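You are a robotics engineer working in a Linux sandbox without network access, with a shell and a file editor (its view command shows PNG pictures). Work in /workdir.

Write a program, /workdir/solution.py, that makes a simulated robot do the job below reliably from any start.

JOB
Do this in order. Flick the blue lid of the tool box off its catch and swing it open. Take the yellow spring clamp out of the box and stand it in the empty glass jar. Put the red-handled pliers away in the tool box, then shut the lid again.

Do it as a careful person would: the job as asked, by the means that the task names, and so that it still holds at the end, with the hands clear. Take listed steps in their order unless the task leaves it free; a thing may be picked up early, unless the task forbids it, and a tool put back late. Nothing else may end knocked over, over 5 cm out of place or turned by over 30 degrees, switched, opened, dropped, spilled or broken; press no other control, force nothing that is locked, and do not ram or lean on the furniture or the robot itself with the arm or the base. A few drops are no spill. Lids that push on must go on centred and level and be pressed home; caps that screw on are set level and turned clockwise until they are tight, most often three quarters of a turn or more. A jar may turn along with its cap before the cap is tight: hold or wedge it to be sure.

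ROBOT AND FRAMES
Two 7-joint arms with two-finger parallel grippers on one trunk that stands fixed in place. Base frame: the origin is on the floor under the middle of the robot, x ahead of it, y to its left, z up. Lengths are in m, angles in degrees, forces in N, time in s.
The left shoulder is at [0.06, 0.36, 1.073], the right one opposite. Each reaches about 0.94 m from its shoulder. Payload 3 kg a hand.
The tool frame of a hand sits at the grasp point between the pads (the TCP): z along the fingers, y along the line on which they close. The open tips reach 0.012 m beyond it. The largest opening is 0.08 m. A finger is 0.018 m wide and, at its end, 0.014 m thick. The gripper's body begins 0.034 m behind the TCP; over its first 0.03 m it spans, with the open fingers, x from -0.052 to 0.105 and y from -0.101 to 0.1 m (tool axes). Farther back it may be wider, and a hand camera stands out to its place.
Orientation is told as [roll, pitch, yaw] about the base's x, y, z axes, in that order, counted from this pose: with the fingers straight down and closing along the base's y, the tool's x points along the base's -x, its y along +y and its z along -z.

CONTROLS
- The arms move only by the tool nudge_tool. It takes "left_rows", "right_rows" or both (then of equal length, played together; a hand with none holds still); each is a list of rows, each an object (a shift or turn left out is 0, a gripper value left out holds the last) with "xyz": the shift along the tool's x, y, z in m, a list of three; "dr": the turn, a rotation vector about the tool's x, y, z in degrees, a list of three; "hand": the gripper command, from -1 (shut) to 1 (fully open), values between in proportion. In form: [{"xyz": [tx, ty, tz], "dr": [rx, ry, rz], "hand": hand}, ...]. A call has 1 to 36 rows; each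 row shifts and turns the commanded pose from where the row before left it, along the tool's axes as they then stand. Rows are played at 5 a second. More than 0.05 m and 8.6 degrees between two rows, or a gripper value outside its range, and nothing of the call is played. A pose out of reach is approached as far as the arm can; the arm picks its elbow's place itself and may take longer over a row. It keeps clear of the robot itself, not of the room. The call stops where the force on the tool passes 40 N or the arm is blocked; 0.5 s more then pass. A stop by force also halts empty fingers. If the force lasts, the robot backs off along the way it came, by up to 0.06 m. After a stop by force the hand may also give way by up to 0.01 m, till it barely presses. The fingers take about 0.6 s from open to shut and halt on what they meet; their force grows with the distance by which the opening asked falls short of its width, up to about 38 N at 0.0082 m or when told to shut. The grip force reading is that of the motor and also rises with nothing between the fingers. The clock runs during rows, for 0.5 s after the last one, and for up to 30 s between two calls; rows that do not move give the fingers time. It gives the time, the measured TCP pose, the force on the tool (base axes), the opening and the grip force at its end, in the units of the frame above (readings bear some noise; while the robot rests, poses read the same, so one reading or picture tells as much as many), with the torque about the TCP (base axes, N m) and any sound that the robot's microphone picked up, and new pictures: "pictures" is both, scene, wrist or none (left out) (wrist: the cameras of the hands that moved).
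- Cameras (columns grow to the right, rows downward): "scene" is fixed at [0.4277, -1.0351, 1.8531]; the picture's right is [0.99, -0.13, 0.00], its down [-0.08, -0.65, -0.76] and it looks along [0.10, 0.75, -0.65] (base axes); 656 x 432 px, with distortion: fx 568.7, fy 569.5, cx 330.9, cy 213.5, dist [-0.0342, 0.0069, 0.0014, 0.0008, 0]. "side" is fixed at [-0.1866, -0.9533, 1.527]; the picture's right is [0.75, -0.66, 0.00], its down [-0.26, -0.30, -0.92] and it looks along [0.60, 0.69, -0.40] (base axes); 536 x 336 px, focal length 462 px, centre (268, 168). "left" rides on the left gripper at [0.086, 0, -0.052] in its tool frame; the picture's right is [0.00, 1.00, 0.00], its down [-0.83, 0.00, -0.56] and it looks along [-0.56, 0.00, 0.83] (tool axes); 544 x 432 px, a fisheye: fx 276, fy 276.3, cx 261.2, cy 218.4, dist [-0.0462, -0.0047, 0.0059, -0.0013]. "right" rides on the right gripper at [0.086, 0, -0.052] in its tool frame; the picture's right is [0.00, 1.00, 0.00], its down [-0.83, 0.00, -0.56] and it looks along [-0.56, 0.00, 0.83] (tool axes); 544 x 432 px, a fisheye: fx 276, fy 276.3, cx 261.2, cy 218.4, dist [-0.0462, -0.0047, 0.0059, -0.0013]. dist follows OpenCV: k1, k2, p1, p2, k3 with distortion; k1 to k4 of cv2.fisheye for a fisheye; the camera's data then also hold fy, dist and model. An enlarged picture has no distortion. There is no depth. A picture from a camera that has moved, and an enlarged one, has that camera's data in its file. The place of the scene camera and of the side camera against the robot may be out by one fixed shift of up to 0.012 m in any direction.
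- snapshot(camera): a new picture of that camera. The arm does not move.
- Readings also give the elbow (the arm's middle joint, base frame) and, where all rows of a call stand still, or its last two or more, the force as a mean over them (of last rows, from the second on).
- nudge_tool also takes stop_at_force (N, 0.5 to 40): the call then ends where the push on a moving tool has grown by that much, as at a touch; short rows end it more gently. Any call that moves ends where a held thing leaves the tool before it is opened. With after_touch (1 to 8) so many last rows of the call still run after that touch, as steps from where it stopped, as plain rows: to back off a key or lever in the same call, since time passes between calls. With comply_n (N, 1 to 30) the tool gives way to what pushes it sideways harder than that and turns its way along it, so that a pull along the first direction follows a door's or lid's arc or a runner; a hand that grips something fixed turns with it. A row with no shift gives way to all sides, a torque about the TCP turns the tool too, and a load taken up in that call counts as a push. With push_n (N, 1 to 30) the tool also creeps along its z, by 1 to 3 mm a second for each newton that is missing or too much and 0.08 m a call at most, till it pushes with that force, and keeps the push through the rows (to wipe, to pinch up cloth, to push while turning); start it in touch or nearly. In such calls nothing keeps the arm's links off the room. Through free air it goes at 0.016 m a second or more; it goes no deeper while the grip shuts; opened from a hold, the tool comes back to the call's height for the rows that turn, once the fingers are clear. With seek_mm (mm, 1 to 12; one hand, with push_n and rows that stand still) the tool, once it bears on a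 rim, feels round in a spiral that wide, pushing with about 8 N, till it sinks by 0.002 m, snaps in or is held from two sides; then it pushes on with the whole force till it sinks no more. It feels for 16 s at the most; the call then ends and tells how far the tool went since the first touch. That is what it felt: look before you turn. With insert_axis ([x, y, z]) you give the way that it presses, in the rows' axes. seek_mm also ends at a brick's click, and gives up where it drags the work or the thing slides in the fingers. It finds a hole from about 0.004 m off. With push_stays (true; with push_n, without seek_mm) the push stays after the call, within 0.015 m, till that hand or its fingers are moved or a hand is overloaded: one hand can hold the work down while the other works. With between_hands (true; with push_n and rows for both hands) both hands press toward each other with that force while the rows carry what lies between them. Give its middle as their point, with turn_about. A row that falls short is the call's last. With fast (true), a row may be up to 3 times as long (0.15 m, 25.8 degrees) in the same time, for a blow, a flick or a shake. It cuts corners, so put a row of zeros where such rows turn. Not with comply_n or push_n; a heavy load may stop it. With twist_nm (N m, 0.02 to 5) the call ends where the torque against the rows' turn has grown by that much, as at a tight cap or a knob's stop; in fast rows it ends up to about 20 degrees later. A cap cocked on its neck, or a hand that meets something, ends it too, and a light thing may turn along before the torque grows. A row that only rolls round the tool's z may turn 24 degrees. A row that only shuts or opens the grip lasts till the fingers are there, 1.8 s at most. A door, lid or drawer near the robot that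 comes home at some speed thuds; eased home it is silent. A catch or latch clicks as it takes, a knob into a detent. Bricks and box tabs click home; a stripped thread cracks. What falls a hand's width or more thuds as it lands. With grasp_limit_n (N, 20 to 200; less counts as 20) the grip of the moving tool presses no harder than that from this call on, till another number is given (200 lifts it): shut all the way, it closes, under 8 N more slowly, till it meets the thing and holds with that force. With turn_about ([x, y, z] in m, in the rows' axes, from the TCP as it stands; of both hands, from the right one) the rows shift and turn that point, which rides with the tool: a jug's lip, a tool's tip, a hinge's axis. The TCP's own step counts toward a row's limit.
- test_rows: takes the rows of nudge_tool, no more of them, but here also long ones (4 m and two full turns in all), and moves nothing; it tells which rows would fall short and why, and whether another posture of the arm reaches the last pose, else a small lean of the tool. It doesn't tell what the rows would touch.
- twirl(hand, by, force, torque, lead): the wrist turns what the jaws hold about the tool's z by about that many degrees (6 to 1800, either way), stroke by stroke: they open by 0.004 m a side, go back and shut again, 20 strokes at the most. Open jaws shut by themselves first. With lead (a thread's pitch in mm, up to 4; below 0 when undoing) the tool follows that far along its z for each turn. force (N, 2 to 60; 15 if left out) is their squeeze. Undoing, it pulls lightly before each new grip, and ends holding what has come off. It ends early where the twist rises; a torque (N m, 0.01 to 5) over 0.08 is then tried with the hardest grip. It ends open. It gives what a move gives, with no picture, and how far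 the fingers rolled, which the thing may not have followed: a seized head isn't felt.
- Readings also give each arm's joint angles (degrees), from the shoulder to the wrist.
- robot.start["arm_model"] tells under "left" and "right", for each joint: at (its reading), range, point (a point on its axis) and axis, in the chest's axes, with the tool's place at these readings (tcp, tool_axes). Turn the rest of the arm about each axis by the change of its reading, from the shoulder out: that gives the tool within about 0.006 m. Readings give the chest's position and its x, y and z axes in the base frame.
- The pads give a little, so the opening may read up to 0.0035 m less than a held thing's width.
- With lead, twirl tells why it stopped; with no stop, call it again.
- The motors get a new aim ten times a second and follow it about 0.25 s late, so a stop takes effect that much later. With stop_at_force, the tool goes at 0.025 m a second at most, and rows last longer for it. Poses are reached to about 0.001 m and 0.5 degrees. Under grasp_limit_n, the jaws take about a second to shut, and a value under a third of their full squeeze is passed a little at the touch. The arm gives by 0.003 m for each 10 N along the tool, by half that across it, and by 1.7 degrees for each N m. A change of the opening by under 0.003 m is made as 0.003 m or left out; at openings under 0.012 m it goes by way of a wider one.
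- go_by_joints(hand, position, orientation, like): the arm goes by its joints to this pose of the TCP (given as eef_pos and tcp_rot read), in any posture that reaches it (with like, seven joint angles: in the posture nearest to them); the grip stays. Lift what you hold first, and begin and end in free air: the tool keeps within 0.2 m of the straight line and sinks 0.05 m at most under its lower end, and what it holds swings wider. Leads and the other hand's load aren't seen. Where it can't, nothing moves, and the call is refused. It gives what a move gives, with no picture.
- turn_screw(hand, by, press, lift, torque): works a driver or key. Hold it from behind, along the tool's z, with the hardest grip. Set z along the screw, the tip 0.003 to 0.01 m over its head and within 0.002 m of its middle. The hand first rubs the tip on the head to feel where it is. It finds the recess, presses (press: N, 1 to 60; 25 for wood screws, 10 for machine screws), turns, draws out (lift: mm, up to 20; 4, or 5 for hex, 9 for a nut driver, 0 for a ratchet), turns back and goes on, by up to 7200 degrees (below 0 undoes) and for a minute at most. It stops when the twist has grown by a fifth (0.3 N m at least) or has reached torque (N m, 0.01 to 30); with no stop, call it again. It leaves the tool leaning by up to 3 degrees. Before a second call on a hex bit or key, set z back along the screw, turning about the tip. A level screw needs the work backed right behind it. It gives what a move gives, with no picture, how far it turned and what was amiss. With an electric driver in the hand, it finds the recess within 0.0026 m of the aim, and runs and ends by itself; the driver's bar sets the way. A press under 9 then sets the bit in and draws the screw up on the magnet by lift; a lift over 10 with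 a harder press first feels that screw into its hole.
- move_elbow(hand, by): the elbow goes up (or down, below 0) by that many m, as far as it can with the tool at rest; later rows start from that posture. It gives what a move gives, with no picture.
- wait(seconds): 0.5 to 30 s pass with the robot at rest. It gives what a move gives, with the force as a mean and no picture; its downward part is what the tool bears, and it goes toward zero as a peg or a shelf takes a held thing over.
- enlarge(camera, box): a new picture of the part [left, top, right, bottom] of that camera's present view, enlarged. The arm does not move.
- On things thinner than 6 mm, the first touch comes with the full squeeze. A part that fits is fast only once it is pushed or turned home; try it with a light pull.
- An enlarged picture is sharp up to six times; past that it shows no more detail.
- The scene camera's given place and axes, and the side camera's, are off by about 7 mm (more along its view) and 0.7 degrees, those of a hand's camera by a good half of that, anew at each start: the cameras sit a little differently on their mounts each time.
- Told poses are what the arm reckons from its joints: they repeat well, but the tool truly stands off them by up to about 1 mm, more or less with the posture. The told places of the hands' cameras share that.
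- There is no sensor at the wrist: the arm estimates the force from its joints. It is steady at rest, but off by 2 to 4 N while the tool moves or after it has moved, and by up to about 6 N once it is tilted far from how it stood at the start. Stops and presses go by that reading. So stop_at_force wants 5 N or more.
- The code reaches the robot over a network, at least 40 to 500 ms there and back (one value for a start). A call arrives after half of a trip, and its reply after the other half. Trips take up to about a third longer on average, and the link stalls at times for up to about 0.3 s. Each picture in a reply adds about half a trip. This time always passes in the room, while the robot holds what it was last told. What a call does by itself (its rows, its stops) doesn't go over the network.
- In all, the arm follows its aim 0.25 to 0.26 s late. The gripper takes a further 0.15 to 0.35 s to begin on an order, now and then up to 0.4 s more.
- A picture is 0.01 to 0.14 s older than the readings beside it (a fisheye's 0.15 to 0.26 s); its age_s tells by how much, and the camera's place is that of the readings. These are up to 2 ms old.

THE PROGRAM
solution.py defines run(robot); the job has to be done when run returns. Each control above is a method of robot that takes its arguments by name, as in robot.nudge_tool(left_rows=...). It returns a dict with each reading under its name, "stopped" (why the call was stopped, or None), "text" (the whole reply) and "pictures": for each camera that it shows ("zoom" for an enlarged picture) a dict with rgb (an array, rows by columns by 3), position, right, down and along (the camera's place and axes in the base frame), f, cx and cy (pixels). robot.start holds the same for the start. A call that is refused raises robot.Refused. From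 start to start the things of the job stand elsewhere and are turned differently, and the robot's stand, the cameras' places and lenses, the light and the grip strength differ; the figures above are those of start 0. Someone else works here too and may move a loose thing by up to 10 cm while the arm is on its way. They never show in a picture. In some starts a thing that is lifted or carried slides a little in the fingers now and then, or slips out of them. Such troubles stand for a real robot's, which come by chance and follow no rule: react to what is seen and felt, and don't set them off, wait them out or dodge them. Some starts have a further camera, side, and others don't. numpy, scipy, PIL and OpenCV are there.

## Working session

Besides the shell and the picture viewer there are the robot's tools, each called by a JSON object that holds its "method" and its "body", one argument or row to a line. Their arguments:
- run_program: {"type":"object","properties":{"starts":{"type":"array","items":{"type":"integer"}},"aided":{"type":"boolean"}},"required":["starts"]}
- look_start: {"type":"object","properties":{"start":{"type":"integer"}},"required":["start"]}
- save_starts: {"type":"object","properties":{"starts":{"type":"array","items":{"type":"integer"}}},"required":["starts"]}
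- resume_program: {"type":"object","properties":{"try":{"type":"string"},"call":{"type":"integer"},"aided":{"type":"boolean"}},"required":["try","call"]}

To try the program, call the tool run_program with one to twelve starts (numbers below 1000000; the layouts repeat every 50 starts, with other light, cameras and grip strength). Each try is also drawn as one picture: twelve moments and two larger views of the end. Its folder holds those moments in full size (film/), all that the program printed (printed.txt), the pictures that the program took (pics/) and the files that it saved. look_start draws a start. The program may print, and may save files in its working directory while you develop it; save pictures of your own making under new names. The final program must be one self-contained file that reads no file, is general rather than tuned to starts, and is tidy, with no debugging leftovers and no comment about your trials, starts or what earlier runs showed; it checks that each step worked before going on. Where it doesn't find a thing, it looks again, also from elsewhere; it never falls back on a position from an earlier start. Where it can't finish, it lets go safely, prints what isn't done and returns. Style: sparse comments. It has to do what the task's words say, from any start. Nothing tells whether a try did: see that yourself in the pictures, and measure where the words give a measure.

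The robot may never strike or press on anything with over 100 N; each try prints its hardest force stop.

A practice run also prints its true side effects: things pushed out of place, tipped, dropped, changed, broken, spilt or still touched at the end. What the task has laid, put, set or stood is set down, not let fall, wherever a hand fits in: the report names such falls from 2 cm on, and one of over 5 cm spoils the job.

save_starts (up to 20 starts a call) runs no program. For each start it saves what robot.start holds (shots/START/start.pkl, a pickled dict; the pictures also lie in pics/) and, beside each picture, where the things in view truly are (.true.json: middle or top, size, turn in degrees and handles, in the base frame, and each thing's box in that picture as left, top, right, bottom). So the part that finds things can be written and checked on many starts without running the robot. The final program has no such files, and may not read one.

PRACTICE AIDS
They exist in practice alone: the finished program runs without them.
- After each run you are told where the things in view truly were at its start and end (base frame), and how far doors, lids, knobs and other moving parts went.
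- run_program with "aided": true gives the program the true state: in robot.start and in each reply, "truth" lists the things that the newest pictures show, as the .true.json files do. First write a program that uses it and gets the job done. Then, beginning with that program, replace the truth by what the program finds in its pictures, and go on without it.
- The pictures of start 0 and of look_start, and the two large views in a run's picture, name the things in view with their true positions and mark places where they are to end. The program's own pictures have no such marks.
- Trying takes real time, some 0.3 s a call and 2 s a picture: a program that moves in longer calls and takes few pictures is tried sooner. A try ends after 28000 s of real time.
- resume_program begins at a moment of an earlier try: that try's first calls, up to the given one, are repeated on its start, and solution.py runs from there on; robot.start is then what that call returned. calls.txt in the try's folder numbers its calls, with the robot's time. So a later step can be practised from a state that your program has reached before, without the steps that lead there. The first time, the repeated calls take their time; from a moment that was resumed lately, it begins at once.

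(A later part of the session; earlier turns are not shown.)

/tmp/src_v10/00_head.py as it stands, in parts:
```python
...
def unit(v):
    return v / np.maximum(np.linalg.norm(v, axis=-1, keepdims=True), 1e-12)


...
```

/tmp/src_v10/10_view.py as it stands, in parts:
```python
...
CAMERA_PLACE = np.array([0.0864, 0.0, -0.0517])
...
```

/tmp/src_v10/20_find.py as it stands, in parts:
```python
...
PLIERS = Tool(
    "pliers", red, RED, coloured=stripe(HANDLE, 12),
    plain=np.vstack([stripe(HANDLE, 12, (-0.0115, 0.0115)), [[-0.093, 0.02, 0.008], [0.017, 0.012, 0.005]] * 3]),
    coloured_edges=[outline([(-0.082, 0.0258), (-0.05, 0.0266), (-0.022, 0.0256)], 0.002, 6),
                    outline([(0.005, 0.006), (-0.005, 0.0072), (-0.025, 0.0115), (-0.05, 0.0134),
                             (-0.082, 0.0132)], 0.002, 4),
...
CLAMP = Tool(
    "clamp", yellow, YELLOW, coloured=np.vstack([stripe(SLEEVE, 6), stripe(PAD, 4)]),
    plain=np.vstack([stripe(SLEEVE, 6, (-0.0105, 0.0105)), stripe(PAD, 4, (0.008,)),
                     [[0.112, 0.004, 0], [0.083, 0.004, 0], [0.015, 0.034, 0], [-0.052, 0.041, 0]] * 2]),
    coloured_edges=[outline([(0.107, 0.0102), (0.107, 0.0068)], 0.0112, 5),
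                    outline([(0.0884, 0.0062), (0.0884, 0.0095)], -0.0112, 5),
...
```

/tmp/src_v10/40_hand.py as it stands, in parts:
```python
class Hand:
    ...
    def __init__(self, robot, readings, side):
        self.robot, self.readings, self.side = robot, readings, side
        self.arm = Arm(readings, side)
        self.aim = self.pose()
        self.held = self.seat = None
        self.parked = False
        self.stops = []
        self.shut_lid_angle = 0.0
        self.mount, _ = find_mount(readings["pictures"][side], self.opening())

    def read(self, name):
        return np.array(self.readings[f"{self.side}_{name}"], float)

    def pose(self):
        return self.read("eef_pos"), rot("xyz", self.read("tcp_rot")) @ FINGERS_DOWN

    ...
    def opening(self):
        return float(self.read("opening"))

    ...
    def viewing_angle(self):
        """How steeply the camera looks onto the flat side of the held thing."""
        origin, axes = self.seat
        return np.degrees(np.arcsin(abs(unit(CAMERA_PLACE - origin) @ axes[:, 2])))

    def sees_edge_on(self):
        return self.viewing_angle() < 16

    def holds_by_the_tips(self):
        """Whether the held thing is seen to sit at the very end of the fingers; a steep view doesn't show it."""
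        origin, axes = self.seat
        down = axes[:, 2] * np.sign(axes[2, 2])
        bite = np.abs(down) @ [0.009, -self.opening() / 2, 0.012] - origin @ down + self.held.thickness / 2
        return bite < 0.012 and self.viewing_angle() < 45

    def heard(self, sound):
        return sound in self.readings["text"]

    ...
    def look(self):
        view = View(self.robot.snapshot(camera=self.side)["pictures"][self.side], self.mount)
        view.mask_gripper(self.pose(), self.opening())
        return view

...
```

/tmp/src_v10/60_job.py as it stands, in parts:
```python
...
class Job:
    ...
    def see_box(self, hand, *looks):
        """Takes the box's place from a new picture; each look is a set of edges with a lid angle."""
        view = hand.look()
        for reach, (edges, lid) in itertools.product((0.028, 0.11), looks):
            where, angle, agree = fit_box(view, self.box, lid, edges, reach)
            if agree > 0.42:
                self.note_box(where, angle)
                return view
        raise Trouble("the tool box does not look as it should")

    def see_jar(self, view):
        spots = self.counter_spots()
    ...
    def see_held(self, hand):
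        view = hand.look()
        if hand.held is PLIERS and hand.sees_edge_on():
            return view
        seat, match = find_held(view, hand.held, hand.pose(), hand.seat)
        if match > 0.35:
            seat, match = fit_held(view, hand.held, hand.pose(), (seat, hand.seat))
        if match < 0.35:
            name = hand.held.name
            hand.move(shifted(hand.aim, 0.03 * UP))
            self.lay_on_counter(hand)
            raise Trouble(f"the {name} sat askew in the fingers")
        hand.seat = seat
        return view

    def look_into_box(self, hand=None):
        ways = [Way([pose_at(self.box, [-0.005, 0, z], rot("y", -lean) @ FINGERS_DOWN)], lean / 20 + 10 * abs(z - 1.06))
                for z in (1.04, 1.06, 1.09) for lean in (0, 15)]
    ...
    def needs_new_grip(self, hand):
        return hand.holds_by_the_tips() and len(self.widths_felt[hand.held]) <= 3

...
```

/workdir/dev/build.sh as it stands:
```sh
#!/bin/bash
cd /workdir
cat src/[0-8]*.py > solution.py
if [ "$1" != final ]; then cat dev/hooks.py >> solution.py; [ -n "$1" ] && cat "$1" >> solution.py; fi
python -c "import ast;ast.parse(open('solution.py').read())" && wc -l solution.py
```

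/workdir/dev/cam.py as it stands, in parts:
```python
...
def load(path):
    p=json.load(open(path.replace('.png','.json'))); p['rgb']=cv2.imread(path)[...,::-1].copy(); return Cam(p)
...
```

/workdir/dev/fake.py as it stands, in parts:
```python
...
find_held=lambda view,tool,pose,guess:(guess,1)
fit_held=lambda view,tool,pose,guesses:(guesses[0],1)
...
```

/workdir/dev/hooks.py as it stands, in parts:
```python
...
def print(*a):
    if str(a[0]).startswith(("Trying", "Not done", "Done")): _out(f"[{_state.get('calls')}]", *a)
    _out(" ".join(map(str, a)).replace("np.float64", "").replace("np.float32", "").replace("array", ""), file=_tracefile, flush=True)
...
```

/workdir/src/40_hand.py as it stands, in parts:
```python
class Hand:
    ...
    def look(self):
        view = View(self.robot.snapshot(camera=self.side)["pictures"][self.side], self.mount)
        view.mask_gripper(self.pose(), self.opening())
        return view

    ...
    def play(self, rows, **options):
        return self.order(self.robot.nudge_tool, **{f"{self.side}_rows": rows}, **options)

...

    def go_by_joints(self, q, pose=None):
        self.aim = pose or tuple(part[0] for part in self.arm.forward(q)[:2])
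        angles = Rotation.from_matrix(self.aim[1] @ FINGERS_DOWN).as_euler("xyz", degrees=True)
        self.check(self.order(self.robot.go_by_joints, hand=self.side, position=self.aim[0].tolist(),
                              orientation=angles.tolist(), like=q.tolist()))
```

```bash
cd /workdir; cp -r src /tmp/src_v10_again; grep -n "holds_by_the_tips\|by_the_tips\|needs_new_grip" src/*.py dev/fake.py dev/hooks.py; python3 - <<'E'
import re
p='/workdir/src/40_hand.py'; s=open(p).read()
old=s[s.index('    def holds_by_the_tips(self):'):s.index('    def heard(self, sound):')]
new='''    def bite(self, seat):
        """How far the fingertips reach past the near face of the held thing if it is seated so."""
        origin, axes = seat
        down = axes[:, 2] * np.sign(axes[2, 2])
        return np.abs(down) @ [0.009, -self.opening() / 2, 0.012] - origin @ down + self.held.thickness / 2

'''
s=s.replace(old,new)
assert '        self.parked = False\n' in s
s=s.replace('        self.parked = False\n','        self.parked = self.holds_by_the_tips = False\n')
open(p,'w').write(s)
p='/workdir/src/60_job.py'; s=open(p).read()
old='''        view = hand.look()
        if hand.held is PLIERS and hand.sees_edge_on():
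            return view
        seat, match = find_held(view, hand.held, hand.pose(), hand.seat)
        if match > 0.35:
            seat, match = fit_held(view, hand.held, hand.pose(), (seat, hand.seat))
        if match < 0.35:
'''
new='''        view = hand.look()
        hand.holds_by_the_tips = False
        if hand.held is PLIERS and hand.sees_edge_on():
            return view
        rough, match = find_held(view, hand.held, hand.pose(), hand.seat)
        if match >= 0.35:
            seat, match = fit_held(view, hand.held, hand.pose(), (rough, hand.seat))
        if match < 0.35:
'''
assert old in s; s=s.replace(old,new)
old='''        hand.seat = seat
        return view
'''
new='''        hand.seat = seat
        # A steep view doesn't show how deep the thing sits.
        hand.holds_by_the_tips = hand.viewing_angle() < 45 and max(hand.bite(rough), hand.bite(seat)) < 0.012
        return view
'''
assert s.count(old)==1; s=s.replace(old,new)
s=s.replace('hand.holds_by_the_tips()','hand.holds_by_the_tips')
open(p,'w').write(s)
E
diff -r /tmp/src_v10_again src
cat > dev/tips2.py <<'E'
exec(open('/workdir/dev/env.py').read())
n=0
for d in sorted(glob.glob('/workdir/runs/0[3-6]*')):
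    try: L=pickle.load(open(d+'/log.pkl','rb'))
    except Exception: continue
    V={e[1]:e[2] for e in L if e[0]=='view'}
    rough={e[1]:e[3] for e in L if e[0]=='find_held'}
    for e in L:
        if e[0]=='fit_held' and e[2][0] in ('pliers','clamp'):
            tool=PLIERS if e[2][0]=='pliers' else CLAMP
            i=V[e[1]]; n+=1
            def bite(seat,o=None):
                down=seat[1][:,2]*np.sign(seat[1][2,2]); return 1000*(np.abs(down)@[0.009,-i['opening']/2,0.012]-(seat[0] if o is None else o)@down+tool.thickness/2)
            s=e[3][0]; r=rough[e[1]][0]
            va=np.degrees(np.arcsin(abs(unit(CAMERA_PLACE-s[0])@s[1][:,2])))
            t=i['truth'].get('pliers') if tool is PLIERS else None
            tb=round(bite(s,(np.array(t['centre'])-i['pose'][0])@i['pose'][1]),1) if t else None
            if va<45 and bite(s)<12: print(d.split('/')[-1],e[1],tool.name,'fit',round(bite(s),1),'rough',round(bite(r),1),'true',tb,'-> still fires' if bite(r)<12 else '')
print(n,'views')
E
python3 dev/tips2.py
```

```text
src/40_hand.py:41:    def holds_by_the_tips(self):
src/60_job.py:419:    def needs_new_grip(self, hand):
src/60_job.py:420:        return hand.holds_by_the_tips() and len(self.widths_felt[hand.held]) <= 3
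src/60_job.py:436:        if self.needs_new_grip(hand):
src/60_job.py:605:            if hand.sees_edge_on() or self.needs_new_grip(hand):
diff -r /tmp/src_v10_again/40_hand.py src/40_hand.py
13c13
<         self.parked = False
---
>         self.parked = self.holds_by_the_tips = False
41,43c41,43
<     def holds_by_the_tips(self):
<         """Whether the held thing is seen to sit at the very end of the fingers; a steep view doesn't show it."""
<         origin, axes = self.seat
---
>     def bite(self, seat):
>         """How far the fingertips reach past the near face of the held thing if it is seated so."""
>         origin, axes = seat
45,46c45
<         bite = np.abs(down) @ [0.009, -self.opening() / 2, 0.012] - origin @ down + self.held.thickness / 2
<         return bite < 0.012 and self.viewing_angle() < 45
---
>         return np.abs(down) @ [0.009, -self.opening() / 2, 0.012] - origin @ down + self.held.thickness / 2
diff -r /tmp/src_v10_again/60_job.py src/60_job.py
122a123
>         hand.holds_by_the_tips = False
125,127c126,128
<         seat, match = find_held(view, hand.held, hand.pose(), hand.seat)
<         if match > 0.35:
<             seat, match = fit_held(view, hand.held, hand.pose(), (seat, hand.seat))
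---
>         rough, match = find_held(view, hand.held, hand.pose(), hand.seat)
>         if match >= 0.35:
>             seat, match = fit_held(view, hand.held, hand.pose(), (rough, hand.seat))
133a135,136
>         # A steep view doesn't show how deep the thing sits.
>         hand.holds_by_the_tips = hand.viewing_angle() < 45 and max(hand.bite(rough), hand.bite(seat)) < 0.012
420c423
<         return hand.holds_by_the_tips() and len(self.widths_felt[hand.held]) <= 3
---
>         return hand.holds_by_the_tips and len(self.widths_felt[hand.held]) <= 3
038_start44 21 pliers fit 10.1 rough 13.5 true 13.0 
043_start145 21 pliers fit 9.9 rough 8.2 true None -> still fires
050_start219 31 pliers fit 11.8 rough 12.6 true None 
068_start7024 19 pliers fit 11.5 rough 11.0 true 14.0 -> still fires
068_start7025 19 pliers fit 11.6 rough 15.2 true 14.4 
068_start7025 23 pliers fit 11.2 rough 15.3 true 14.8 
068_start7025 27 pliers fit 11.3 rough 15.0 true 14.8 
495 views
```

```bash
cd /workdir; cat dev/fakeall.sh; timeout 560 dev/fakeall.sh 2>&1 | tail -8 | cut -c1-200; dev/build.sh final; cp solution.py /tmp/solution_v11.py; cp -r src /tmp/src_v11; python3 -m pyflakes solution.py 2>&1 | head; awk 'length>120' solution.py | head
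```

```text
export OMP_NUM_THREADS=1 OPENBLAS_NUM_THREADS=1; cd /workdir
python dev/fake.py $(seq 1 2 49) > /tmp/a.txt 2>&1 &  python dev/fake.py $(seq 0 2 49) > /tmp/b.txt 2>&1; wait; cat /tmp/a.txt /tmp/b.txt | cut -c1-220
timeout: failed to run command ‘dev/fakeall.sh’: Permission denied
1646 solution.py
python3.13: No module named pyflakes
```

```bash
cd /workdir; timeout 570 bash dev/fakeall.sh > /tmp/fa.txt 2>&1; wc -l /tmp/fa.txt; head -5 /tmp/fa.txt; grep -ci "not done\|Traceback\|Error" /tmp/fa.txt; cmp solution.py /tmp/solution_v11.py && echo same
```

```text
50 /tmp/fa.txt
1 ok calls 80 rows 596 surve:0 l l (0,47) open_:0 r (c lean 0 cost 0.0) move_:0 r l l (p lean 0 cost 0.0) stow_:0 l (0,47) l shut_:0 17 s
3 ok calls 85 rows 565 surve:0 l l (0,31) open_:0 r (c lean 0 cost 0.0) move_:0 r l l (p lean 0 cost 1.8) stow_:2 r (0,31) r shut_:6 15 s
5 ok calls 87 rows 554 surve:0 l l (0,47) open_:0 r (c lean 0 cost 0.0) move_:0 r l l (p lean 10 cost 1.7) stow_:2 r (0,47) r shut_:4 18 s
7 ok calls 81 rows 582 surve:0 l l (0,47) open_:0 r (c lean 0 cost 0.0) move_:0 r l l (p lean 0 cost 0.0) stow_:2 r (0,47) r shut_:0 17 s
9 ok calls 89 rows 550 surve:0 l l (0,47) open_:0 r (c lean 0 cost 0.0) move_:0 r l l (p lean 0 cost 0.0) stow_:4 r (0,47) r shut_:4 17 s
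0
same
```

{"method": "run_program", "body": {
  "starts": [8029,8030,8031,8032,8033,8034,8035,8024,8025,8018]
}}

```text
start 8029: the program ran to its end; ended at 208 s after 103 calls; force stops 0; side effects: none; picture: runs/069_start8029/film.png
truly, at the start (base frame, m): tool box lid middle [0.679, 0.0, 0.987], turned to -0.0 degrees (shut 0.0, open 105.0); preserving jar middle [0.637, -0.363, 0.876], turned 62.0 degrees; pliers middle [0.63, 0.407, 0.828], turned -149.0 degrees; cheese safe right door middle [0.439, 0.57, 1.3], turned to 0.0 degrees (shut 0.0, open 95.0)
truly, at the end (base frame, m): tool box lid middle [0.68, 0.0, 0.987], turned to -0.0 degrees (shut 0.0, open 105.0); spring clamp middle [0.643, -0.385, 0.905], turned -105.0 degrees; preserving jar middle [0.633, -0.367, 0.876], turned 63.0 degrees; pliers middle [0.682, 0.01, 0.832], turned -130.0 degrees; tool box top [0.681, 0.0, 0.824], turned -90.0 degrees; cheese safe right door middle [0.439, 0.57, 1.3], turned to 0.0 degrees (shut 0.0, open 95.0); cheese safe left door middle [0.141, 0.57, 1.3], turned to 0.0 degrees (shut 0.0, open 95.0)
truly, parts that move: tool box lid turns from 0 (shut) to 105 (open) degrees: -0 at the start, -0 to 105 on the way, -0 at the end; cheese safe right door turns from 0 (shut) to 95 (open) degrees: 0 at the start, 0 to 0 on the way, 0 at the end; cheese safe left door turns from 0 (shut) to 95 (open) degrees: 0 at the start, 0 to 0 on the way, 0 at the end; jam table spoon drawer slides from 0 (shut) to 352 (open) mm: 0 at the start, 0 to 0 on the way, 0 at the end; left hot plate heat dial turns from 210 (shut) to 0 (open) degrees: 210 at the start, 210 to 210 on the way, 210 at the end; jam table lid drawer slides from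 0 (shut) to 352 (open) mm: 0 at the start, 0 to 0 on the way, 0 at the end; raisins tin lid turns from 0 (shut) to 105 (open) degrees: -0 at the start, -0 to -0 on the way, -0 at the end; vanilla tin lid turns from 0 (shut) to 105 (open) degrees: -0 at the start, -0 to -0 on the way, -0 at the end
Done.

start 8030: the program ran to its end; ended at 188 s after 101 calls; force stops 1, the hardest at 40 N; side effects: none; picture: runs/069_start8030/film.png
truly, at the start (base frame, m): tool box lid middle [0.629, 0.0, 0.987], turned to -0.0 degrees (shut 0.0, open 105.0); preserving jar middle [0.514, -0.329, 0.876], turned 121.0 degrees; pliers middle [0.608, 0.328, 0.828], turned -78.0 degrees; cheese safe right door middle [0.389, 0.57, 1.3], turned to 0.0 degrees (shut 0.0, open 95.0)
truly, at the end (base frame, m): tool box lid middle [0.63, -0.001, 0.987], turned to -0.0 degrees (shut 0.0, open 105.0); spring clamp middle [0.533, -0.34, 0.904], turned -25.0 degrees; preserving jar middle [0.514, -0.33, 0.876], turned 122.0 degrees; pliers middle [0.622, -0.007, 0.832], turned -43.0 degrees; cheese safe right door middle [0.389, 0.57, 1.3], turned to 0.0 degrees (shut 0.0, open 95.0); cheese safe left door middle [0.091, 0.57, 1.3], turned to 0.0 degrees (shut 0.0, open 95.0)
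truly, parts that move: tool box lid turns from 0 (shut) to 105 (open) degrees: -0 at the start, -0 to 105 on the way, -0 at the end; cheese safe right door turns from 0 (shut) to 95 (open) degrees: 0 at the start, 0 to 0 on the way, 0 at the end; cheese safe left door turns from 0 (shut) to 95 (open) degrees: 0 at the start, 0 to 0 on the way, 0 at the end; jam table spoon drawer slides from 0 (shut) to 352 (open) mm: 0 at the start, 0 to 0 on the way, 0 at the end; left hot plate heat dial turns from 210 (shut) to 0 (open) degrees: 210 at the start, 210 to 210 on the way, 210 at the end; raisins tin lid turns from 0 (shut) to 105 (open) degrees: -0 at the start, -0 to -0 on the way, -0 at the end; vanilla tin lid turns from 0 (shut) to 105 (open) degrees: -0 at the start, -0 to -0 on the way, -0 at the end; poppy tin lid turns from 0 (shut) to 105 (open) degrees: -0 at the start, -0 to -0 on the way, -0 at the end
Done.

start 8031: the program ran to its end; ended at 210 s after 104 calls; force stops 0; side effects: none; picture: runs/069_start8031/film.png
truly, at the start (base frame, m): tool box lid middle [0.679, 0.0, 0.987], turned to -0.0 degrees (shut 0.0, open 105.0); preserving jar middle [0.611, -0.482, 0.876], turned -126.0 degrees; pliers middle [0.627, 0.484, 0.828], turned 175.0 degrees; cheese safe right door middle [0.439, 0.57, 1.3], turned to 0.0 degrees (shut 0.0, open 95.0)
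truly, at the end (base frame, m): tool box lid middle [0.678, 0.0, 0.987], turned to -0.0 degrees (shut 0.0, open 105.0); spring clamp middle [0.621, -0.499, 0.904], turned -70.0 degrees; preserving jar middle [0.611, -0.481, 0.876], turned -125.0 degrees; pliers middle [0.671, 0.004, 0.832], turned 139.0 degrees; cheese safe right door middle [0.439, 0.57, 1.3], turned to 0.0 degrees (shut 0.0, open 95.0); cheese safe left door middle [0.141, 0.57, 1.3], turned to 0.0 degrees (shut 0.0, open 95.0); wheel of hard cheese middle [0.26, 0.69, 1.096], turned -180.0 degrees
truly, parts that move: tool box lid turns from 0 (shut) to 105 (open) degrees: -0 at the start, -0 to 105 on the way, -0 at the end; cheese safe right door turns from 0 (shut) to 95 (open) degrees: 0 at the start, 0 to 0 on the way, 0 at the end; cheese safe left door turns from 0 (shut) to 95 (open) degrees: 0 at the start, 0 to 0 on the way, 0 at the end; slow cooker heat dial turns from 210 (shut) to 0 (open) degrees: 210 at the start, 210 to 210 on the way, 210 at the end; jam table spoon drawer slides from 0 (shut) to 352 (open) mm: 0 at the start, 0 to 0 on the way, 0 at the end; left hot plate heat dial turns from 210 (shut) to 0 (open) degrees: 210 at the start, 210 to 210 on the way, 210 at the end; jam table lid drawer slides from 0 (shut) to 352 (open) mm: 0 at the start, 0 to 0 on the way, 0 at the end; raisins tin lid turns from 0 (shut) to 105 (open) degrees: -0 at the start, -0 to -0 on the way, -0 at the end
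Done.

start 8032: the program ran to its end; ended at 210 s after 96 calls; force stops 0; side effects: none; picture: runs/069_start8032/film.png
truly, at the start (base frame, m): tool box lid middle [0.679, 0.05, 0.987], turned to -0.0 degrees (shut 0.0, open 105.0); preserving jar middle [0.598, -0.28, 0.876], turned -50.0 degrees; pliers middle [0.6, 0.441, 0.828], turned -3.0 degrees; cheese safe right door middle [0.439, 0.62, 1.3], turned to 0.0 degrees (shut 0.0, open 95.0)
truly, at the end (base frame, m): tool box lid middle [0.68, 0.048, 0.987], turned to -0.0 degrees (shut 0.0, open 105.0); spring clamp middle [0.611, -0.294, 0.904], turned -37.0 degrees; preserving jar middle [0.596, -0.28, 0.876], turned -52.0 degrees; pliers middle [0.686, 0.042, 0.832], turned 42.0 degrees; tool box top [0.681, 0.048, 0.824], turned -90.0 degrees; cheese safe right door middle [0.439, 0.62, 1.3], turned to 0.0 degrees (shut 0.0, open 95.0); cheese safe left door middle [0.141, 0.62, 1.3], turned to 0.0 degrees (shut 0.0, open 95.0)
truly, parts that move: tool box lid turns from 0 (shut) to 105 (open) degrees: -0 at the start, -0 to 105 on the way, -0 at the end; cheese safe right door turns from 0 (shut) to 95 (open) degrees: 0 at the start, 0 to 0 on the way, 0 at the end; cheese safe left door turns from 0 (shut) to 95 (open) degrees: 0 at the start, 0 to 0 on the way, 0 at the end; left hot plate heat dial turns from 210 (shut) to 0 (open) degrees: 210 at the start, 210 to 210 on the way, 210 at the end; raisins tin lid turns from 0 (shut) to 105 (open) degrees: -0 at the start, -0 to -0 on the way, -0 at the end; vanilla tin lid turns from 0 (shut) to 105 (open) degrees: -0 at the start, -0 to -0 on the way, -0 at the end; poppy tin lid turns from 0 (shut) to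 105 (open) degrees: -0 at the start, -0 to -0 on the way, -0 at the end; jam table band drawer slides from 0 (shut) to 352 (open) mm: 0 at the start, 0 to 0 on the way, 0 at the end
Done.

start 8033: the program ran to its end; ended at 199 s after 100 calls; force stops 0; side effects: none; picture: runs/069_start8033/film.png
truly, at the start (base frame, m): tool box lid middle [0.729, 0.0, 0.987], turned to -0.0 degrees (shut 0.0, open 105.0); preserving jar middle [0.651, -0.513, 0.876], turned 79.0 degrees; pliers middle [0.618, 0.473, 0.828], turned -18.0 degrees; cheese safe right door middle [0.489, 0.57, 1.3], turned to 0.0 degrees (shut 0.0, open 95.0)
truly, at the end (base frame, m): tool box lid middle [0.729, -0.001, 0.987], turned to -0.0 degrees (shut 0.0, open 105.0); spring clamp middle [0.656, -0.535, 0.905], turned -69.0 degrees; preserving jar middle [0.65, -0.514, 0.876], turned 81.0 degrees; pliers middle [0.734, -0.011, 0.832], turned 34.0 degrees; tool box top [0.73, -0.001, 0.824], turned -89.0 degrees; cheese safe right door middle [0.489, 0.57, 1.3], turned to 0.0 degrees (shut 0.0, open 95.0); cheese safe left door middle [0.191, 0.57, 1.3], turned to 0.0 degrees (shut 0.0, open 95.0)
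truly, parts that move: tool box lid turns from 0 (shut) to 105 (open) degrees: -0 at the start, -0 to 105 on the way, -0 at the end; cheese safe right door turns from 0 (shut) to 95 (open) degrees: 0 at the start, 0 to 0 on the way, 0 at the end; jam table spoon drawer slides from 0 (shut) to 352 (open) mm: 0 at the start, 0 to 0 on the way, 0 at the end; left hot plate heat dial turns from 210 (shut) to 0 (open) degrees: 210 at the start, 210 to 210 on the way, 210 at the end; jam table lid drawer slides from 0 (shut) to 352 (open) mm: 0 at the start, 0 to 0 on the way, 0 at the end; raisins tin lid turns from 0 (shut) to 105 (open) degrees: -0 at the start, -0 to -0 on the way, -0 at the end; vanilla tin lid turns from 0 (shut) to 105 (open) degrees: -0 at the start, -0 to -0 on the way, -0 at the end; poppy tin lid turns from 0 (shut) to 105 (open) degrees: -0 at the start, -0 to -0 on the way, -0 at the end
Done.

start 8034: the program ran to its end; ended at 193 s after 102 calls; force stops 0; side effects: none; picture: runs/069_start8034/film.png
truly, at the start (base frame, m): tool box lid middle [0.679, 0.0, 0.987], turned to -0.0 degrees (shut 0.0, open 105.0); preserving jar middle [0.634, -0.434, 0.876], turned 165.0 degrees; pliers middle [0.592, 0.407, 0.828], turned 128.0 degrees; cheese safe right door middle [0.439, 0.57, 1.3], turned to 0.0 degrees (shut 0.0, open 95.0)
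truly, at the end (base frame, m): tool box lid middle [0.68, 0.0, 0.987], turned to -0.0 degrees (shut 0.0, open 105.0); spring clamp middle [0.642, -0.452, 0.904], turned -71.0 degrees; preserving jar middle [0.634, -0.433, 0.876], turned 166.0 degrees; pliers middle [0.697, 0.001, 0.832], turned 132.0 degrees; cheese safe right door middle [0.439, 0.57, 1.3], turned to 0.0 degrees (shut 0.0, open 95.0); cheese safe left door middle [0.141, 0.57, 1.3], turned to 0.0 degrees (shut 0.0, open 95.0)
truly, parts that move: tool box lid turns from 0 (shut) to 105 (open) degrees: -0 at the start, -0 to 103.8 on the way, -0 at the end; cheese safe right door turns from 0 (shut) to 95 (open) degrees: 0 at the start, 0 to 0 on the way, 0 at the end; cheese safe left door turns from 0 (shut) to 95 (open) degrees: 0 at the start, 0 to 0 on the way, 0 at the end; jam table spoon drawer slides from 0 (shut) to 352 (open) mm: 0 at the start, 0 to 0 on the way, 0 at the end; left hot plate heat dial turns from 210 (shut) to 0 (open) degrees: 210 at the start, 210 to 210 on the way, 210 at the end; jam table lid drawer slides from 0 (shut) to 352 (open) mm: 0 at the start, 0 to 0 on the way, 0 at the end; raisins tin lid turns from 0 (shut) to 105 (open) degrees: -0 at the start, -0 to -0 on the way, -0 at the end; vanilla tin lid turns from 0 (shut) to 105 (open) degrees: -0 at the start, -0 to -0 on the way, -0 at the end
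Done.

start 8035: the program ran to its end; ended at 203 s after 96 calls; force stops 0; side effects: none; picture: runs/069_start8035/film.png
truly, at the start (base frame, m): tool box lid middle [0.679, 0.05, 0.987], turned to -0.0 degrees (shut 0.0, open 105.0); preserving jar middle [0.557, -0.228, 0.876], turned 99.0 degrees; pliers middle [0.656, 0.38, 0.828], turned 52.0 degrees; cheese safe right door middle [0.439, 0.62, 1.3], turned to 0.0 degrees (shut 0.0, open 95.0)
truly, at the end (base frame, m): tool box lid middle [0.68, 0.049, 0.987], turned to -0.0 degrees (shut 0.0, open 105.0); spring clamp middle [0.576, -0.237, 0.905], turned -26.0 degrees; preserving jar middle [0.557, -0.228, 0.876], turned 99.0 degrees; pliers middle [0.694, 0.043, 0.832], turned 34.0 degrees; tool box top [0.681, 0.049, 0.824], turned -90.0 degrees; cheese safe right door middle [0.439, 0.62, 1.3], turned to 0.0 degrees (shut 0.0, open 95.0); cheese safe left door middle [0.141, 0.62, 1.3], turned to 0.0 degrees (shut 0.0, open 95.0)
truly, parts that move: tool box lid turns from 0 (shut) to 105 (open) degrees: -0 at the start, -0 to 105 on the way, -0 at the end; cheese safe right door turns from 0 (shut) to 95 (open) degrees: 0 at the start, 0 to 0 on the way, 0 at the end; cheese safe left door turns from 0 (shut) to 95 (open) degrees: 0 at the start, 0 to 0 on the way, 0 at the end; jam table spoon drawer slides from 0 (shut) to 352 (open) mm: 0 at the start, 0 to 0 on the way, 0 at the end; left hot plate heat dial turns from 210 (shut) to 0 (open) degrees: 210 at the start, 210 to 210 on the way, 210 at the end; jam table lid drawer slides from 0 (shut) to 352 (open) mm: 0 at the start, 0 to 0 on the way, 0 at the end; raisins tin lid turns from 0 (shut) to 105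 (open) degrees: -0 at the start, -0 to -0 on the way, -0 at the end; vanilla tin lid turns from 0 (shut) to 105 (open) degrees: -0 at the start, -0 to -0 on the way, -0 at the end
Done.

start 8024: the program ran to its end; ended at 217 s after 100 calls; force stops 0; side effects: none; picture: runs/069_start8024/film.png
truly, at the start (base frame, m): tool box lid middle [0.579, 0.0, 0.987], turned to -0.0 degrees (shut 0.0, open 105.0); preserving jar middle [0.468, -0.394, 0.876], turned 132.0 degrees; pliers middle [0.54, 0.487, 0.828], turned 66.0 degrees; cheese safe right door middle [0.339, 0.57, 1.3], turned to 0.0 degrees (shut 0.0, open 95.0)
truly, at the end (base frame, m): tool box lid middle [0.579, -0.001, 0.987], turned to -0.0 degrees (shut 0.0, open 105.0); spring clamp middle [0.491, -0.392, 0.904], turned 9.0 degrees; preserving jar middle [0.47, -0.394, 0.876], turned 132.0 degrees; pliers middle [0.578, 0.009, 0.832], turned -137.0 degrees; tool box top [0.58, -0.001, 0.824], turned -90.0 degrees; cheese safe right door middle [0.339, 0.57, 1.3], turned to 0.0 degrees (shut 0.0, open 95.0)
truly, parts that move: tool box lid turns from 0 (shut) to 105 (open) degrees: -0 at the start, -0 to 104 on the way, -0 at the end; cheese safe right door turns from 0 (shut) to 95 (open) degrees: 0 at the start, 0 to 0 on the way, 0 at the end; balance weights pan turns from -9 (shut) to 9 (open) degrees: -0 at the start, -0 to -0 on the way, -0 at the end; left hot plate heat dial turns from 210 (shut) to 0 (open) degrees: 210 at the start, 210 to 210 on the way, 210 at the end; raisins tin lid turns from 0 (shut) to 105 (open) degrees: -0 at the start, -0 to -0 on the way, -0 at the end; vanilla tin lid turns from 0 (shut) to 105 (open) degrees: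 -0 at the start, -0 to -0 on the way, -0 at the end; poppy tin lid turns from 0 (shut) to 105 (open) degrees: -0 at the start, -0 to -0 on the way, -0 at the end; slow cooker heat dial turns from 210 (shut) to 0 (open) degrees: 210 at the start, 210 to 210 on the way, 210 at the end
Done.

start 8025: the program ran to its end; ended at 223 s after 97 calls; force stops 0; side effects: none; picture: runs/069_start8025/film.png
truly, at the start (base frame, m): tool box lid middle [0.679, 0.0, 0.987], turned to -0.0 degrees (shut 0.0, open 105.0); preserving jar middle [0.55, -0.485, 0.876], turned 1.0 degrees; pliers middle [0.613, 0.523, 0.828], turned 96.0 degrees; cheese safe right door middle [0.439, 0.57, 1.3], turned to 0.0 degrees (shut 0.0, open 95.0)
truly, at the end (base frame, m): tool box lid middle [0.68, 0.0, 0.987], turned to -0.0 degrees (shut 0.0, open 105.0); spring clamp middle [0.557, -0.506, 0.904], turned -68.0 degrees; preserving jar middle [0.551, -0.486, 0.876], turned 2.0 degrees; pliers middle [0.693, -0.004, 0.832], turned -42.0 degrees; tool box top [0.681, 0.0, 0.824], turned -90.0 degrees; cheese safe right door middle [0.439, 0.57, 1.3], turned to 0.0 degrees (shut 0.0, open 95.0); wheel of hard cheese middle [0.26, 0.69, 1.096], turned -180.0 degrees; cheese safe left door middle [0.141, 0.57, 1.3], turned to 0.0 degrees (shut 0.0, open 95.0)
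truly, parts that move: tool box lid turns from 0 (shut) to 105 (open) degrees: -0 at the start, -0 to 104.8 on the way, -0 at the end; cheese safe right door turns from 0 (shut) to 95 (open) degrees: 0 at the start, 0 to 0 on the way, 0 at the end; jam table spoon drawer slides from 0 (shut) to 352 (open) mm: 0 at the start, 0 to 0 on the way, 0 at the end; left hot plate heat dial turns from 210 (shut) to 0 (open) degrees: 210 at the start, 210 to 210 on the way, 210 at the end; raisins tin lid turns from 0 (shut) to 105 (open) degrees: -0 at the start, -0 to -0 on the way, -0 at the end; vanilla tin lid turns from 0 (shut) to 105 (open) degrees: -0 at the start, -0 to -0 on the way, -0 at the end; poppy tin lid turns from 0 (shut) to 105 (open) degrees: -0 at the start, -0 to -0 on the way, -0 at the end; cheese safe left door turns from 0 (shut) to 95 (open) degrees: 0 at the start, 0 to 0 on the way, 0 at the end
Done.

start 8018: the program ran to its end; ended at 212 s after 101 calls; force stops 0; side effects: none; picture: runs/069_start8018/film.png
truly, at the start (base frame, m): tool box lid middle [0.629, 0.0, 0.987], turned to -0.0 degrees (shut 0.0, open 105.0); preserving jar middle [0.614, -0.291, 0.876], turned 82.0 degrees; pliers middle [0.584, 0.522, 0.828], turned -146.0 degrees; cheese safe right door middle [0.389, 0.57, 1.3], turned to 0.0 degrees (shut 0.0, open 95.0)
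truly, at the end (base frame, m): tool box lid middle [0.628, 0.001, 0.987], turned to -0.0 degrees (shut 0.0, open 105.0); spring clamp middle [0.625, -0.308, 0.905], turned -57.0 degrees; preserving jar middle [0.613, -0.29, 0.876], turned 83.0 degrees; pliers middle [0.622, 0.002, 0.832], turned 139.0 degrees; tool box top [0.629, 0.001, 0.824], turned -90.0 degrees; cheese safe right door middle [0.389, 0.57, 1.3], turned to 0.0 degrees (shut 0.0, open 95.0); 500 g brass weight middle [0.73, 0.452, 0.847], turned -90.0 degrees; 200 g brass weight middle [0.73, 0.514, 0.84], turned -90.0 degrees
truly, parts that move: tool box lid turns from 0 (shut) to 105 (open) degrees: -0 at the start, -0 to 104 on the way, -0 at the end; cheese safe right door turns from 0 (shut) to 95 (open) degrees: 0 at the start, 0 to 0 on the way, 0 at the end; jam table spoon drawer slides from 0 (shut) to 352 (open) mm: 0 at the start, 0 to 0 on the way, 0 at the end; left hot plate heat dial turns from 210 (shut) to 0 (open) degrees: 210 at the start, 210 to 210 on the way, 210 at the end; jam table lid drawer slides from 0 (shut) to 352 (open) mm: 0 at the start, 0 to 0 on the way, 0 at the end; raisins tin lid turns from 0 (shut) to 105 (open) degrees: -0 at the start, -0 to -0 on the way, -0 at the end; vanilla tin lid turns from 0 (shut) to 105 (open) degrees: -0 at the start, -0 to -0 on the way, -0 at the end; poppy tin lid turns from 0 (shut) to 105 (open) degrees: -0 at the start, -0 to -0 on the way, -0 at the end
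Done.
```

```bash
cd /workdir; cat runs/069_start8030/printed.txt; tr '\n' ';' < runs/069_start8030/calls.txt | sed 's/nudge_tool/n/g; s/snapshot/S/g; s/go_by_joints/J/g'; echo; ls runs/069_start8030/film; ls runs/069_start8030/pics/*.png | sed 's/.*\///' | tr '\n' ' '; grep -c " ok " /tmp/fa.txt
```

```text
Done.
1 0.6 s S;2 0.7 s S;3 0.9 s S;4 5.4 s n;5 12.4 s n;6 14.3 s n;7 14.4 s S;8 16.0 s n;9 17.6 s n;10 19.3 s n;11 22.6 s n;12 24.5 s n;13 24.6 s S;14 26.4 s n;15 27.9 s n;16 28.7 s n;17 31.2 s n;18 33.1 s n;19 33.2 s S;20 36.7 s n;21 38.2 s n;22 38.3 s S;23 39.1 s n;24 41.5 s n;25 43.3 s n;26 51.0 s n;27 52.8 s n;28 54.0 s n;29 55.0 s n;30 55.1 s S;31 61.8 s n;32 61.8 s S;33 63.5 s n;34 63.6 s S;35 65.0 s n;36 65.1 s S;37 66.1 s n;38 68.4 s n;39 69.5 s n;40 71.3 s n;41 73.8 s n;42 73.9 s S;43 75.8 s n;44 80.0 s n;45 80.0 s S;46 82.6 s n;47 82.7 s S;48 83.7 s n;49 85.6 s n;50 85.6 s S;51 90.3 s n;52 92.9 s n;53 95.1 s n;54 97.2 s n;55 98.5 s n;56 100.3 s n;57 102.1 s n;58 104.4 s n;59 105.8 s n;60 105.8 s S;61 108.2 s n;62 112.1 s n;63 114.5 s n;64 114.5 s S;65 118.8 s n;66 118.8 s S;67 120.3 s n;68 120.3 s S;69 121.3 s n;70 123.7 s n;71 125.7 s n;72 128.3 s n;73 128.3 s S;74 132.1 s n;75 132.2 s S;76 134.5 s n;77 134.6 s S;78 142.6 s n;79 144.5 s n;80 146.4 s n;81 149.6 s n;82 149.6 s S;83 157.6 s n;84 159.0 s n;85 159.0 s S;86 160.1 s n;87 162.4 s n;88 164.1 s n;89 171.8 s n;90 173.0 s n;91 173.9 s n;92 174.7 s n;93 176.4 s n;94 177.7 s n;95 179.4 s n;96 180.9 s n;97 181.0 s S;98 183.2 s J;99 184.7 s J;100 186.9 s J;101 188.2 s J;
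00_0s.png
01_12s.png
02_31s.png
03_43s.png
04_62s.png
05_74s.png
06_93s.png
07_104s.png
08_119s.png
09_135s.png
10_172s.png
11_188s.png
000_left.png 000_right.png 000_scene.png 000_side.png 001_right.png 002_left.png 003_right.png 009_right.png 017_right.png 024_right.png 028_right.png 038_right.png 041_right.png 043_right.png 045_right.png 053_right.png 057_right.png 059_right.png 063_right.png 076_right.png 081_left.png 084_left.png 086_left.png 092_left.png 094_left.png 097_left.png 103_left.png 107_left.png 121_left.png 50
```

View /workdir/runs/069_start8030/film.png

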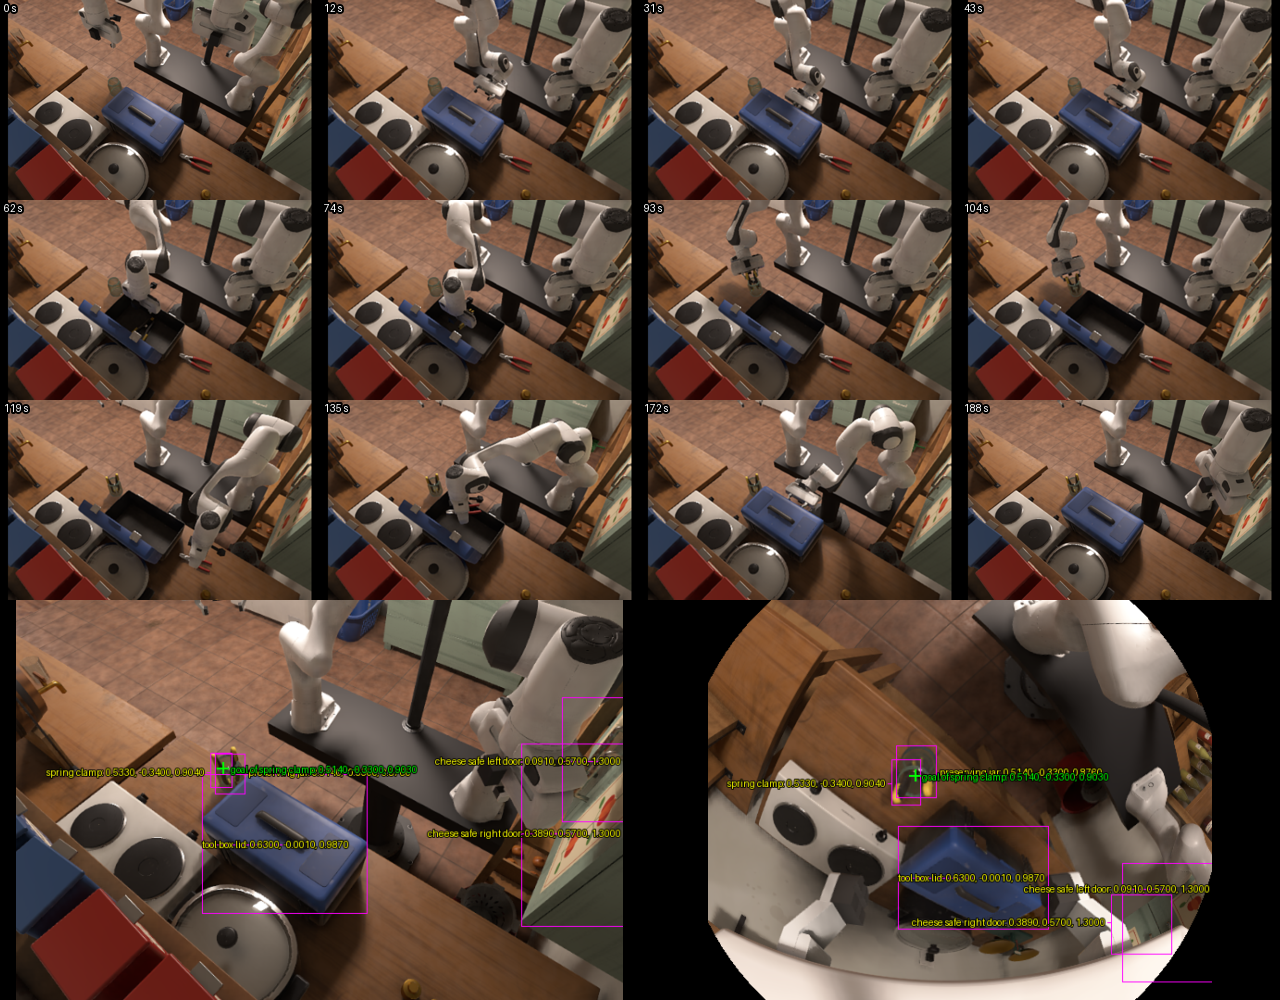

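```bash
cd /workdir; printf 'def run(robot):\n    print(robot.start["stopped"], robot.start["right_eef_pos"], robot.start["right_ft_force"])\n' > solution.py
```

```text
(no output)
```

{"method": "resume_program", "body": {
  "try": "069_start8030",
  "call": 10
}}

```text
start 8030: the program ran to its end; ended at 19 s after 0 calls; force stops 0; side effects: none; picture: runs/070_start8030/film.png
truly, at the start (base frame, m): tool box lid middle [0.629, 0.0, 0.987], turned to -0.0 degrees (shut 0.0, open 105.0); preserving jar middle [0.514, -0.329, 0.876], turned 121.0 degrees; pliers middle [0.608, 0.328, 0.828], turned -78.0 degrees; cheese safe right door middle [0.389, 0.57, 1.3], turned to 0.0 degrees (shut 0.0, open 95.0)
truly, at the end (base frame, m): tool box lid middle [0.643, 0.0, 0.987], turned to -0.0 degrees (shut 0.0, open 105.0); preserving jar middle [0.514, -0.329, 0.876], turned 121.0 degrees; pliers middle [0.608, 0.328, 0.828], turned -78.0 degrees; tool box middle [0.644, 0.0, 0.881], turned -90.0 degrees; cheese safe right door middle [0.389, 0.57, 1.3], turned to 0.0 degrees (shut 0.0, open 95.0); jam table spoon drawer middle [0.709, -0.092, 0.715], slid to 0.0 (shut 0.0, open 0.352); left hot plate heat dial middle [0.743, -0.265, 0.863], turned to 210.0 degrees (shut 210.0, open 0.0); slow cooker lid middle [0.913, 0.09, 1.025], turned -90.0 degrees; slow cooker middle [0.913, 0.09, 0.91], turned -90.0 degrees; cheese safe left door middle [0.091, 0.57, 1.3], turned to 0.0 degrees (shut 0.0, open 95.0)
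truly, parts that move: tool box lid turns from 0 (shut) to 105 (open) degrees: -0 at the start, -0 to -0 on the way, -0 at the end; cheese safe right door turns from 0 (shut) to 95 (open) degrees: 0 at the start, 0 to 0 on the way, 0 at the end; cheese safe left door turns from 0 (shut) to 95 (open) degrees: 0 at the start, 0 to 0 on the way, 0 at the end; jam table spoon drawer slides from 0 (shut) to 352 (open) mm: 0 at the start, 0 to 0 on the way, 0 at the end; left hot plate heat dial turns from 210 (shut) to 0 (open) degrees: 210 at the start, 210 to 210 on the way, 210 at the end
None [0.5183, 0.001, 0.9734] [0.8, 0.7, -1.7]
```

```bash
cd /workdir; dev/build.sh final; cmp solution.py /tmp/solution_v11.py && echo restored
```

```text
1646 solution.py
restored
```

```bash
cd /workdir; printf 'def run(robot):\n    print(robot.start["stopped"], robot.start["right_eef_pos"], robot.start["right_ft_force"], robot.start["left_ft_force"])\n' > solution.py
```

```text
(no output)
```

{"method": "resume_program", "body": {
  "try": "069_start8030",
  "call": 16
}}

```text
start 8030: the program ran to its end; ended at 29 s after 0 calls; force stops 0; side effects: tool box lid is still touched; picture: runs/071_start8030/film.png
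truly, at the start (base frame, m): tool box lid middle [0.629, 0.0, 0.987], turned to -0.0 degrees (shut 0.0, open 105.0); preserving jar middle [0.514, -0.329, 0.876], turned 121.0 degrees; pliers middle [0.608, 0.328, 0.828], turned -78.0 degrees; cheese safe right door middle [0.389, 0.57, 1.3], turned to 0.0 degrees (shut 0.0, open 95.0)
truly, at the end (base frame, m): tool box lid middle [0.655, 0.0, 1.004], turned to 9.6 degrees (shut 0.0, open 105.0); spring clamp middle [0.645, -0.022, 0.835], turned 180.0 degrees; preserving jar middle [0.514, -0.329, 0.876], turned 121.0 degrees; pliers middle [0.608, 0.328, 0.828], turned -78.0 degrees; tool box middle [0.647, 0.0, 0.881], turned -90.0 degrees; cheese safe right door middle [0.389, 0.57, 1.3], turned to 0.0 degrees (shut 0.0, open 95.0); jam table spoon drawer middle [0.709, -0.092, 0.715], slid to 0.0 (shut 0.0, open 0.352); left hot plate heat dial middle [0.743, -0.265, 0.863], turned to 210.0 degrees (shut 210.0, open 0.0); slow cooker lid middle [0.913, 0.09, 1.025], turned -90.0 degrees; slow cooker middle [0.913, 0.09, 0.91], turned -90.0 degrees; cheese safe left door middle [0.091, 0.57, 1.3], turned to 0.0 degrees (shut 0.0, open 95.0)
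truly, parts that move: tool box lid turns from 0 (shut) to 105 (open) degrees: -0 at the start, -0 to 9.6 on the way, 9.6 at the end; cheese safe right door turns from 0 (shut) to 95 (open) degrees: 0 at the start, 0 to 0 on the way, 0 at the end; jam table spoon drawer slides from 0 (shut) to 352 (open) mm: 0 at the start, 0 to 0 on the way, 0 at the end; left hot plate heat dial turns from 210 (shut) to 0 (open) degrees: 210 at the start, 210 to 210 on the way, 210 at the end; cheese safe left door turns from 0 (shut) to 95 (open) degrees: 0 at the start, 0 to 0 on the way, 0 at the end
None [0.5331, 0.0005, 0.9727] [1.8, 0.2, -4.6] [0.4, 1.1, 0.5]
```

```bash
cd /workdir; dev/build.sh final; cmp solution.py /tmp/solution_v11.py && echo restored; grep -h "force on the tool" runs/0[3-6]*/trace.txt | grep -v "as much as was asked" | sed 's/q \[[^]]*\]//' | cut -c1-210 | tail -20
```

```text
1646 solution.py
restored
[74] nudge left t=137.2 [0.6719, 0.0506, 0.8373] [-0.1, 0.9, 42.4] F [-1.1, 2.1, -0.8] op 0.0479 23.6  stops so far: 1, the hardest at 40 N stopped in row 3 (left hand): the force on the tool passed its limit a
```

```bash
cd /workdir; printf 'def run(robot):\n    print(robot.start["stopped"], robot.start["left_eef_pos"], robot.start["left_ft_force"], [l for l in robot.start["text"].split("\\n") if not l.startswith(("left", "right", "chest"))])\n' > solution.py
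```

```text
(no output)
```

{"method": "resume_program", "body": {
  "try": "069_start8030",
  "call": 93
}}

```text
start 8030: the program ran to its end; ended at 176 s after 0 calls; force stops 0; side effects: none; picture: runs/072_start8030/film.png
truly, at the start (base frame, m): tool box lid middle [0.629, 0.0, 0.987], turned to -0.0 degrees (shut 0.0, open 105.0); preserving jar middle [0.514, -0.329, 0.876], turned 121.0 degrees; pliers middle [0.608, 0.328, 0.828], turned -78.0 degrees; cheese safe right door middle [0.389, 0.57, 1.3], turned to 0.0 degrees (shut 0.0, open 95.0)
truly, at the end (base frame, m): tool box lid middle [0.63, -0.002, 0.987], turned to -0.0 degrees (shut 0.0, open 105.0); spring clamp middle [0.533, -0.34, 0.904], turned -25.0 degrees; preserving jar middle [0.514, -0.33, 0.876], turned 122.0 degrees; pliers middle [0.622, -0.008, 0.832], turned -43.0 degrees; tool box middle [0.631, -0.002, 0.881], turned -90.0 degrees; jam table spoon drawer middle [0.709, -0.092, 0.715], slid to 0.0 (shut 0.0, open 0.352); left hot plate heat dial middle [0.743, -0.265, 0.863], turned to 210.0 degrees (shut 210.0, open 0.0); slow cooker lid middle [0.913, 0.09, 1.025], turned -90.0 degrees; slow cooker middle [0.913, 0.09, 0.91], turned -90.0 degrees
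truly, parts that move: tool box lid turns from 0 (shut) to 105 (open) degrees: -0 at the start, -0 to 105 on the way, -0 at the end; cheese safe right door turns from 0 (shut) to 95 (open) degrees: 0 at the start, 0 to 0 on the way, 0 at the end; jam table spoon drawer slides from 0 (shut) to 352 (open) mm: 0 at the start, 0 to 0 on the way, 0 at the end; left hot plate heat dial turns from 210 (shut) to 0 (open) degrees: 210 at the start, 210 to 210 on the way, 210 at the end; cheese safe left door turns from 0 (shut) to 95 (open) degrees: 0 at the start, 0 to 0 on the way, 0 at the end; raisins tin lid turns from 0 (shut) to 105 (open) degrees: -0 at the start, -0 to -0 on the way, -0 at the end; vanilla tin lid turns from 0 (shut) to 105 (open) degrees: -0 at the start, -0 to -0 on the way, -0 at the end; poppy tin lid turns from 0 (shut) to 105 (open) degrees: -0 at the start, -0 to -0 on the way, -0 at the end
None [0.5148, -0.0006, 0.9574] [-4.7, 3.5, -0.8] ['clock: 176.4']
```

```bash
cd /workdir; dev/build.sh final; cmp solution.py /tmp/solution_v11.py && echo restored
```

```text
1646 solution.py
restored
```

```bash
cd /workdir; grep -c "stops so far" runs/0[3-6]*/trace.txt | grep -v ":0"; f=$(grep -l "stops so far" runs/0[3-6]*/trace.txt | head -1); grep -n "stops so far" $f | sed 's/q \[[^]]*\]//' | cut -c1-200 | head -5; cat runs/072_start8030/calls.txt | tail -3
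```

```text
runs/037_start32/trace.txt:19
runs/062_start5028/trace.txt:77
133:[74] nudge left t=137.2 [0.6719, 0.0506, 0.8373] [-0.1, 0.9, 42.4] F [-1.1, 2.1, -0.8] op 0.0479 23.6  stops so far: 1, the hardest at 40 N stopped in row 3 (left hand): the force on the tool pass
134:[75] nudge left t=139.0 [0.672, 0.0505, 0.8374] [-0.1, 0.9, 42.4] F [-0.6, 2.0, -1.1] op 0.064 0.1  stops so far: 1, the hardest at 40 N
135:[76] nudge left t=142.1 [0.6718, 0.0506, 1.0246] [-0.1, 0.8, 42.4] F [-0.4, 0.3, -0.3] op 0.064 0.1  stops so far: 1, the hardest at 40 N
140:[78] nudge left t=147.8 [0.3412, 0.399, 1.3302] [0.1, 0.0, 44.7] F [0.2, -0.6, -0.7] op 0.064 0.1  stops so far: 1, the hardest at 40 N
142:[79] nudge right t=153.2 [0.7872, 0.0486, 1.1825] [-0.5, 42.5, 179.9] F [-0.9, 1.1, 1.6] op 0.0794 0.1  stops so far: 1, the hardest at 40 N
91 173.9 s nudge_tool
92 174.7 s nudge_tool
93 176.4 s nudge_tool
```

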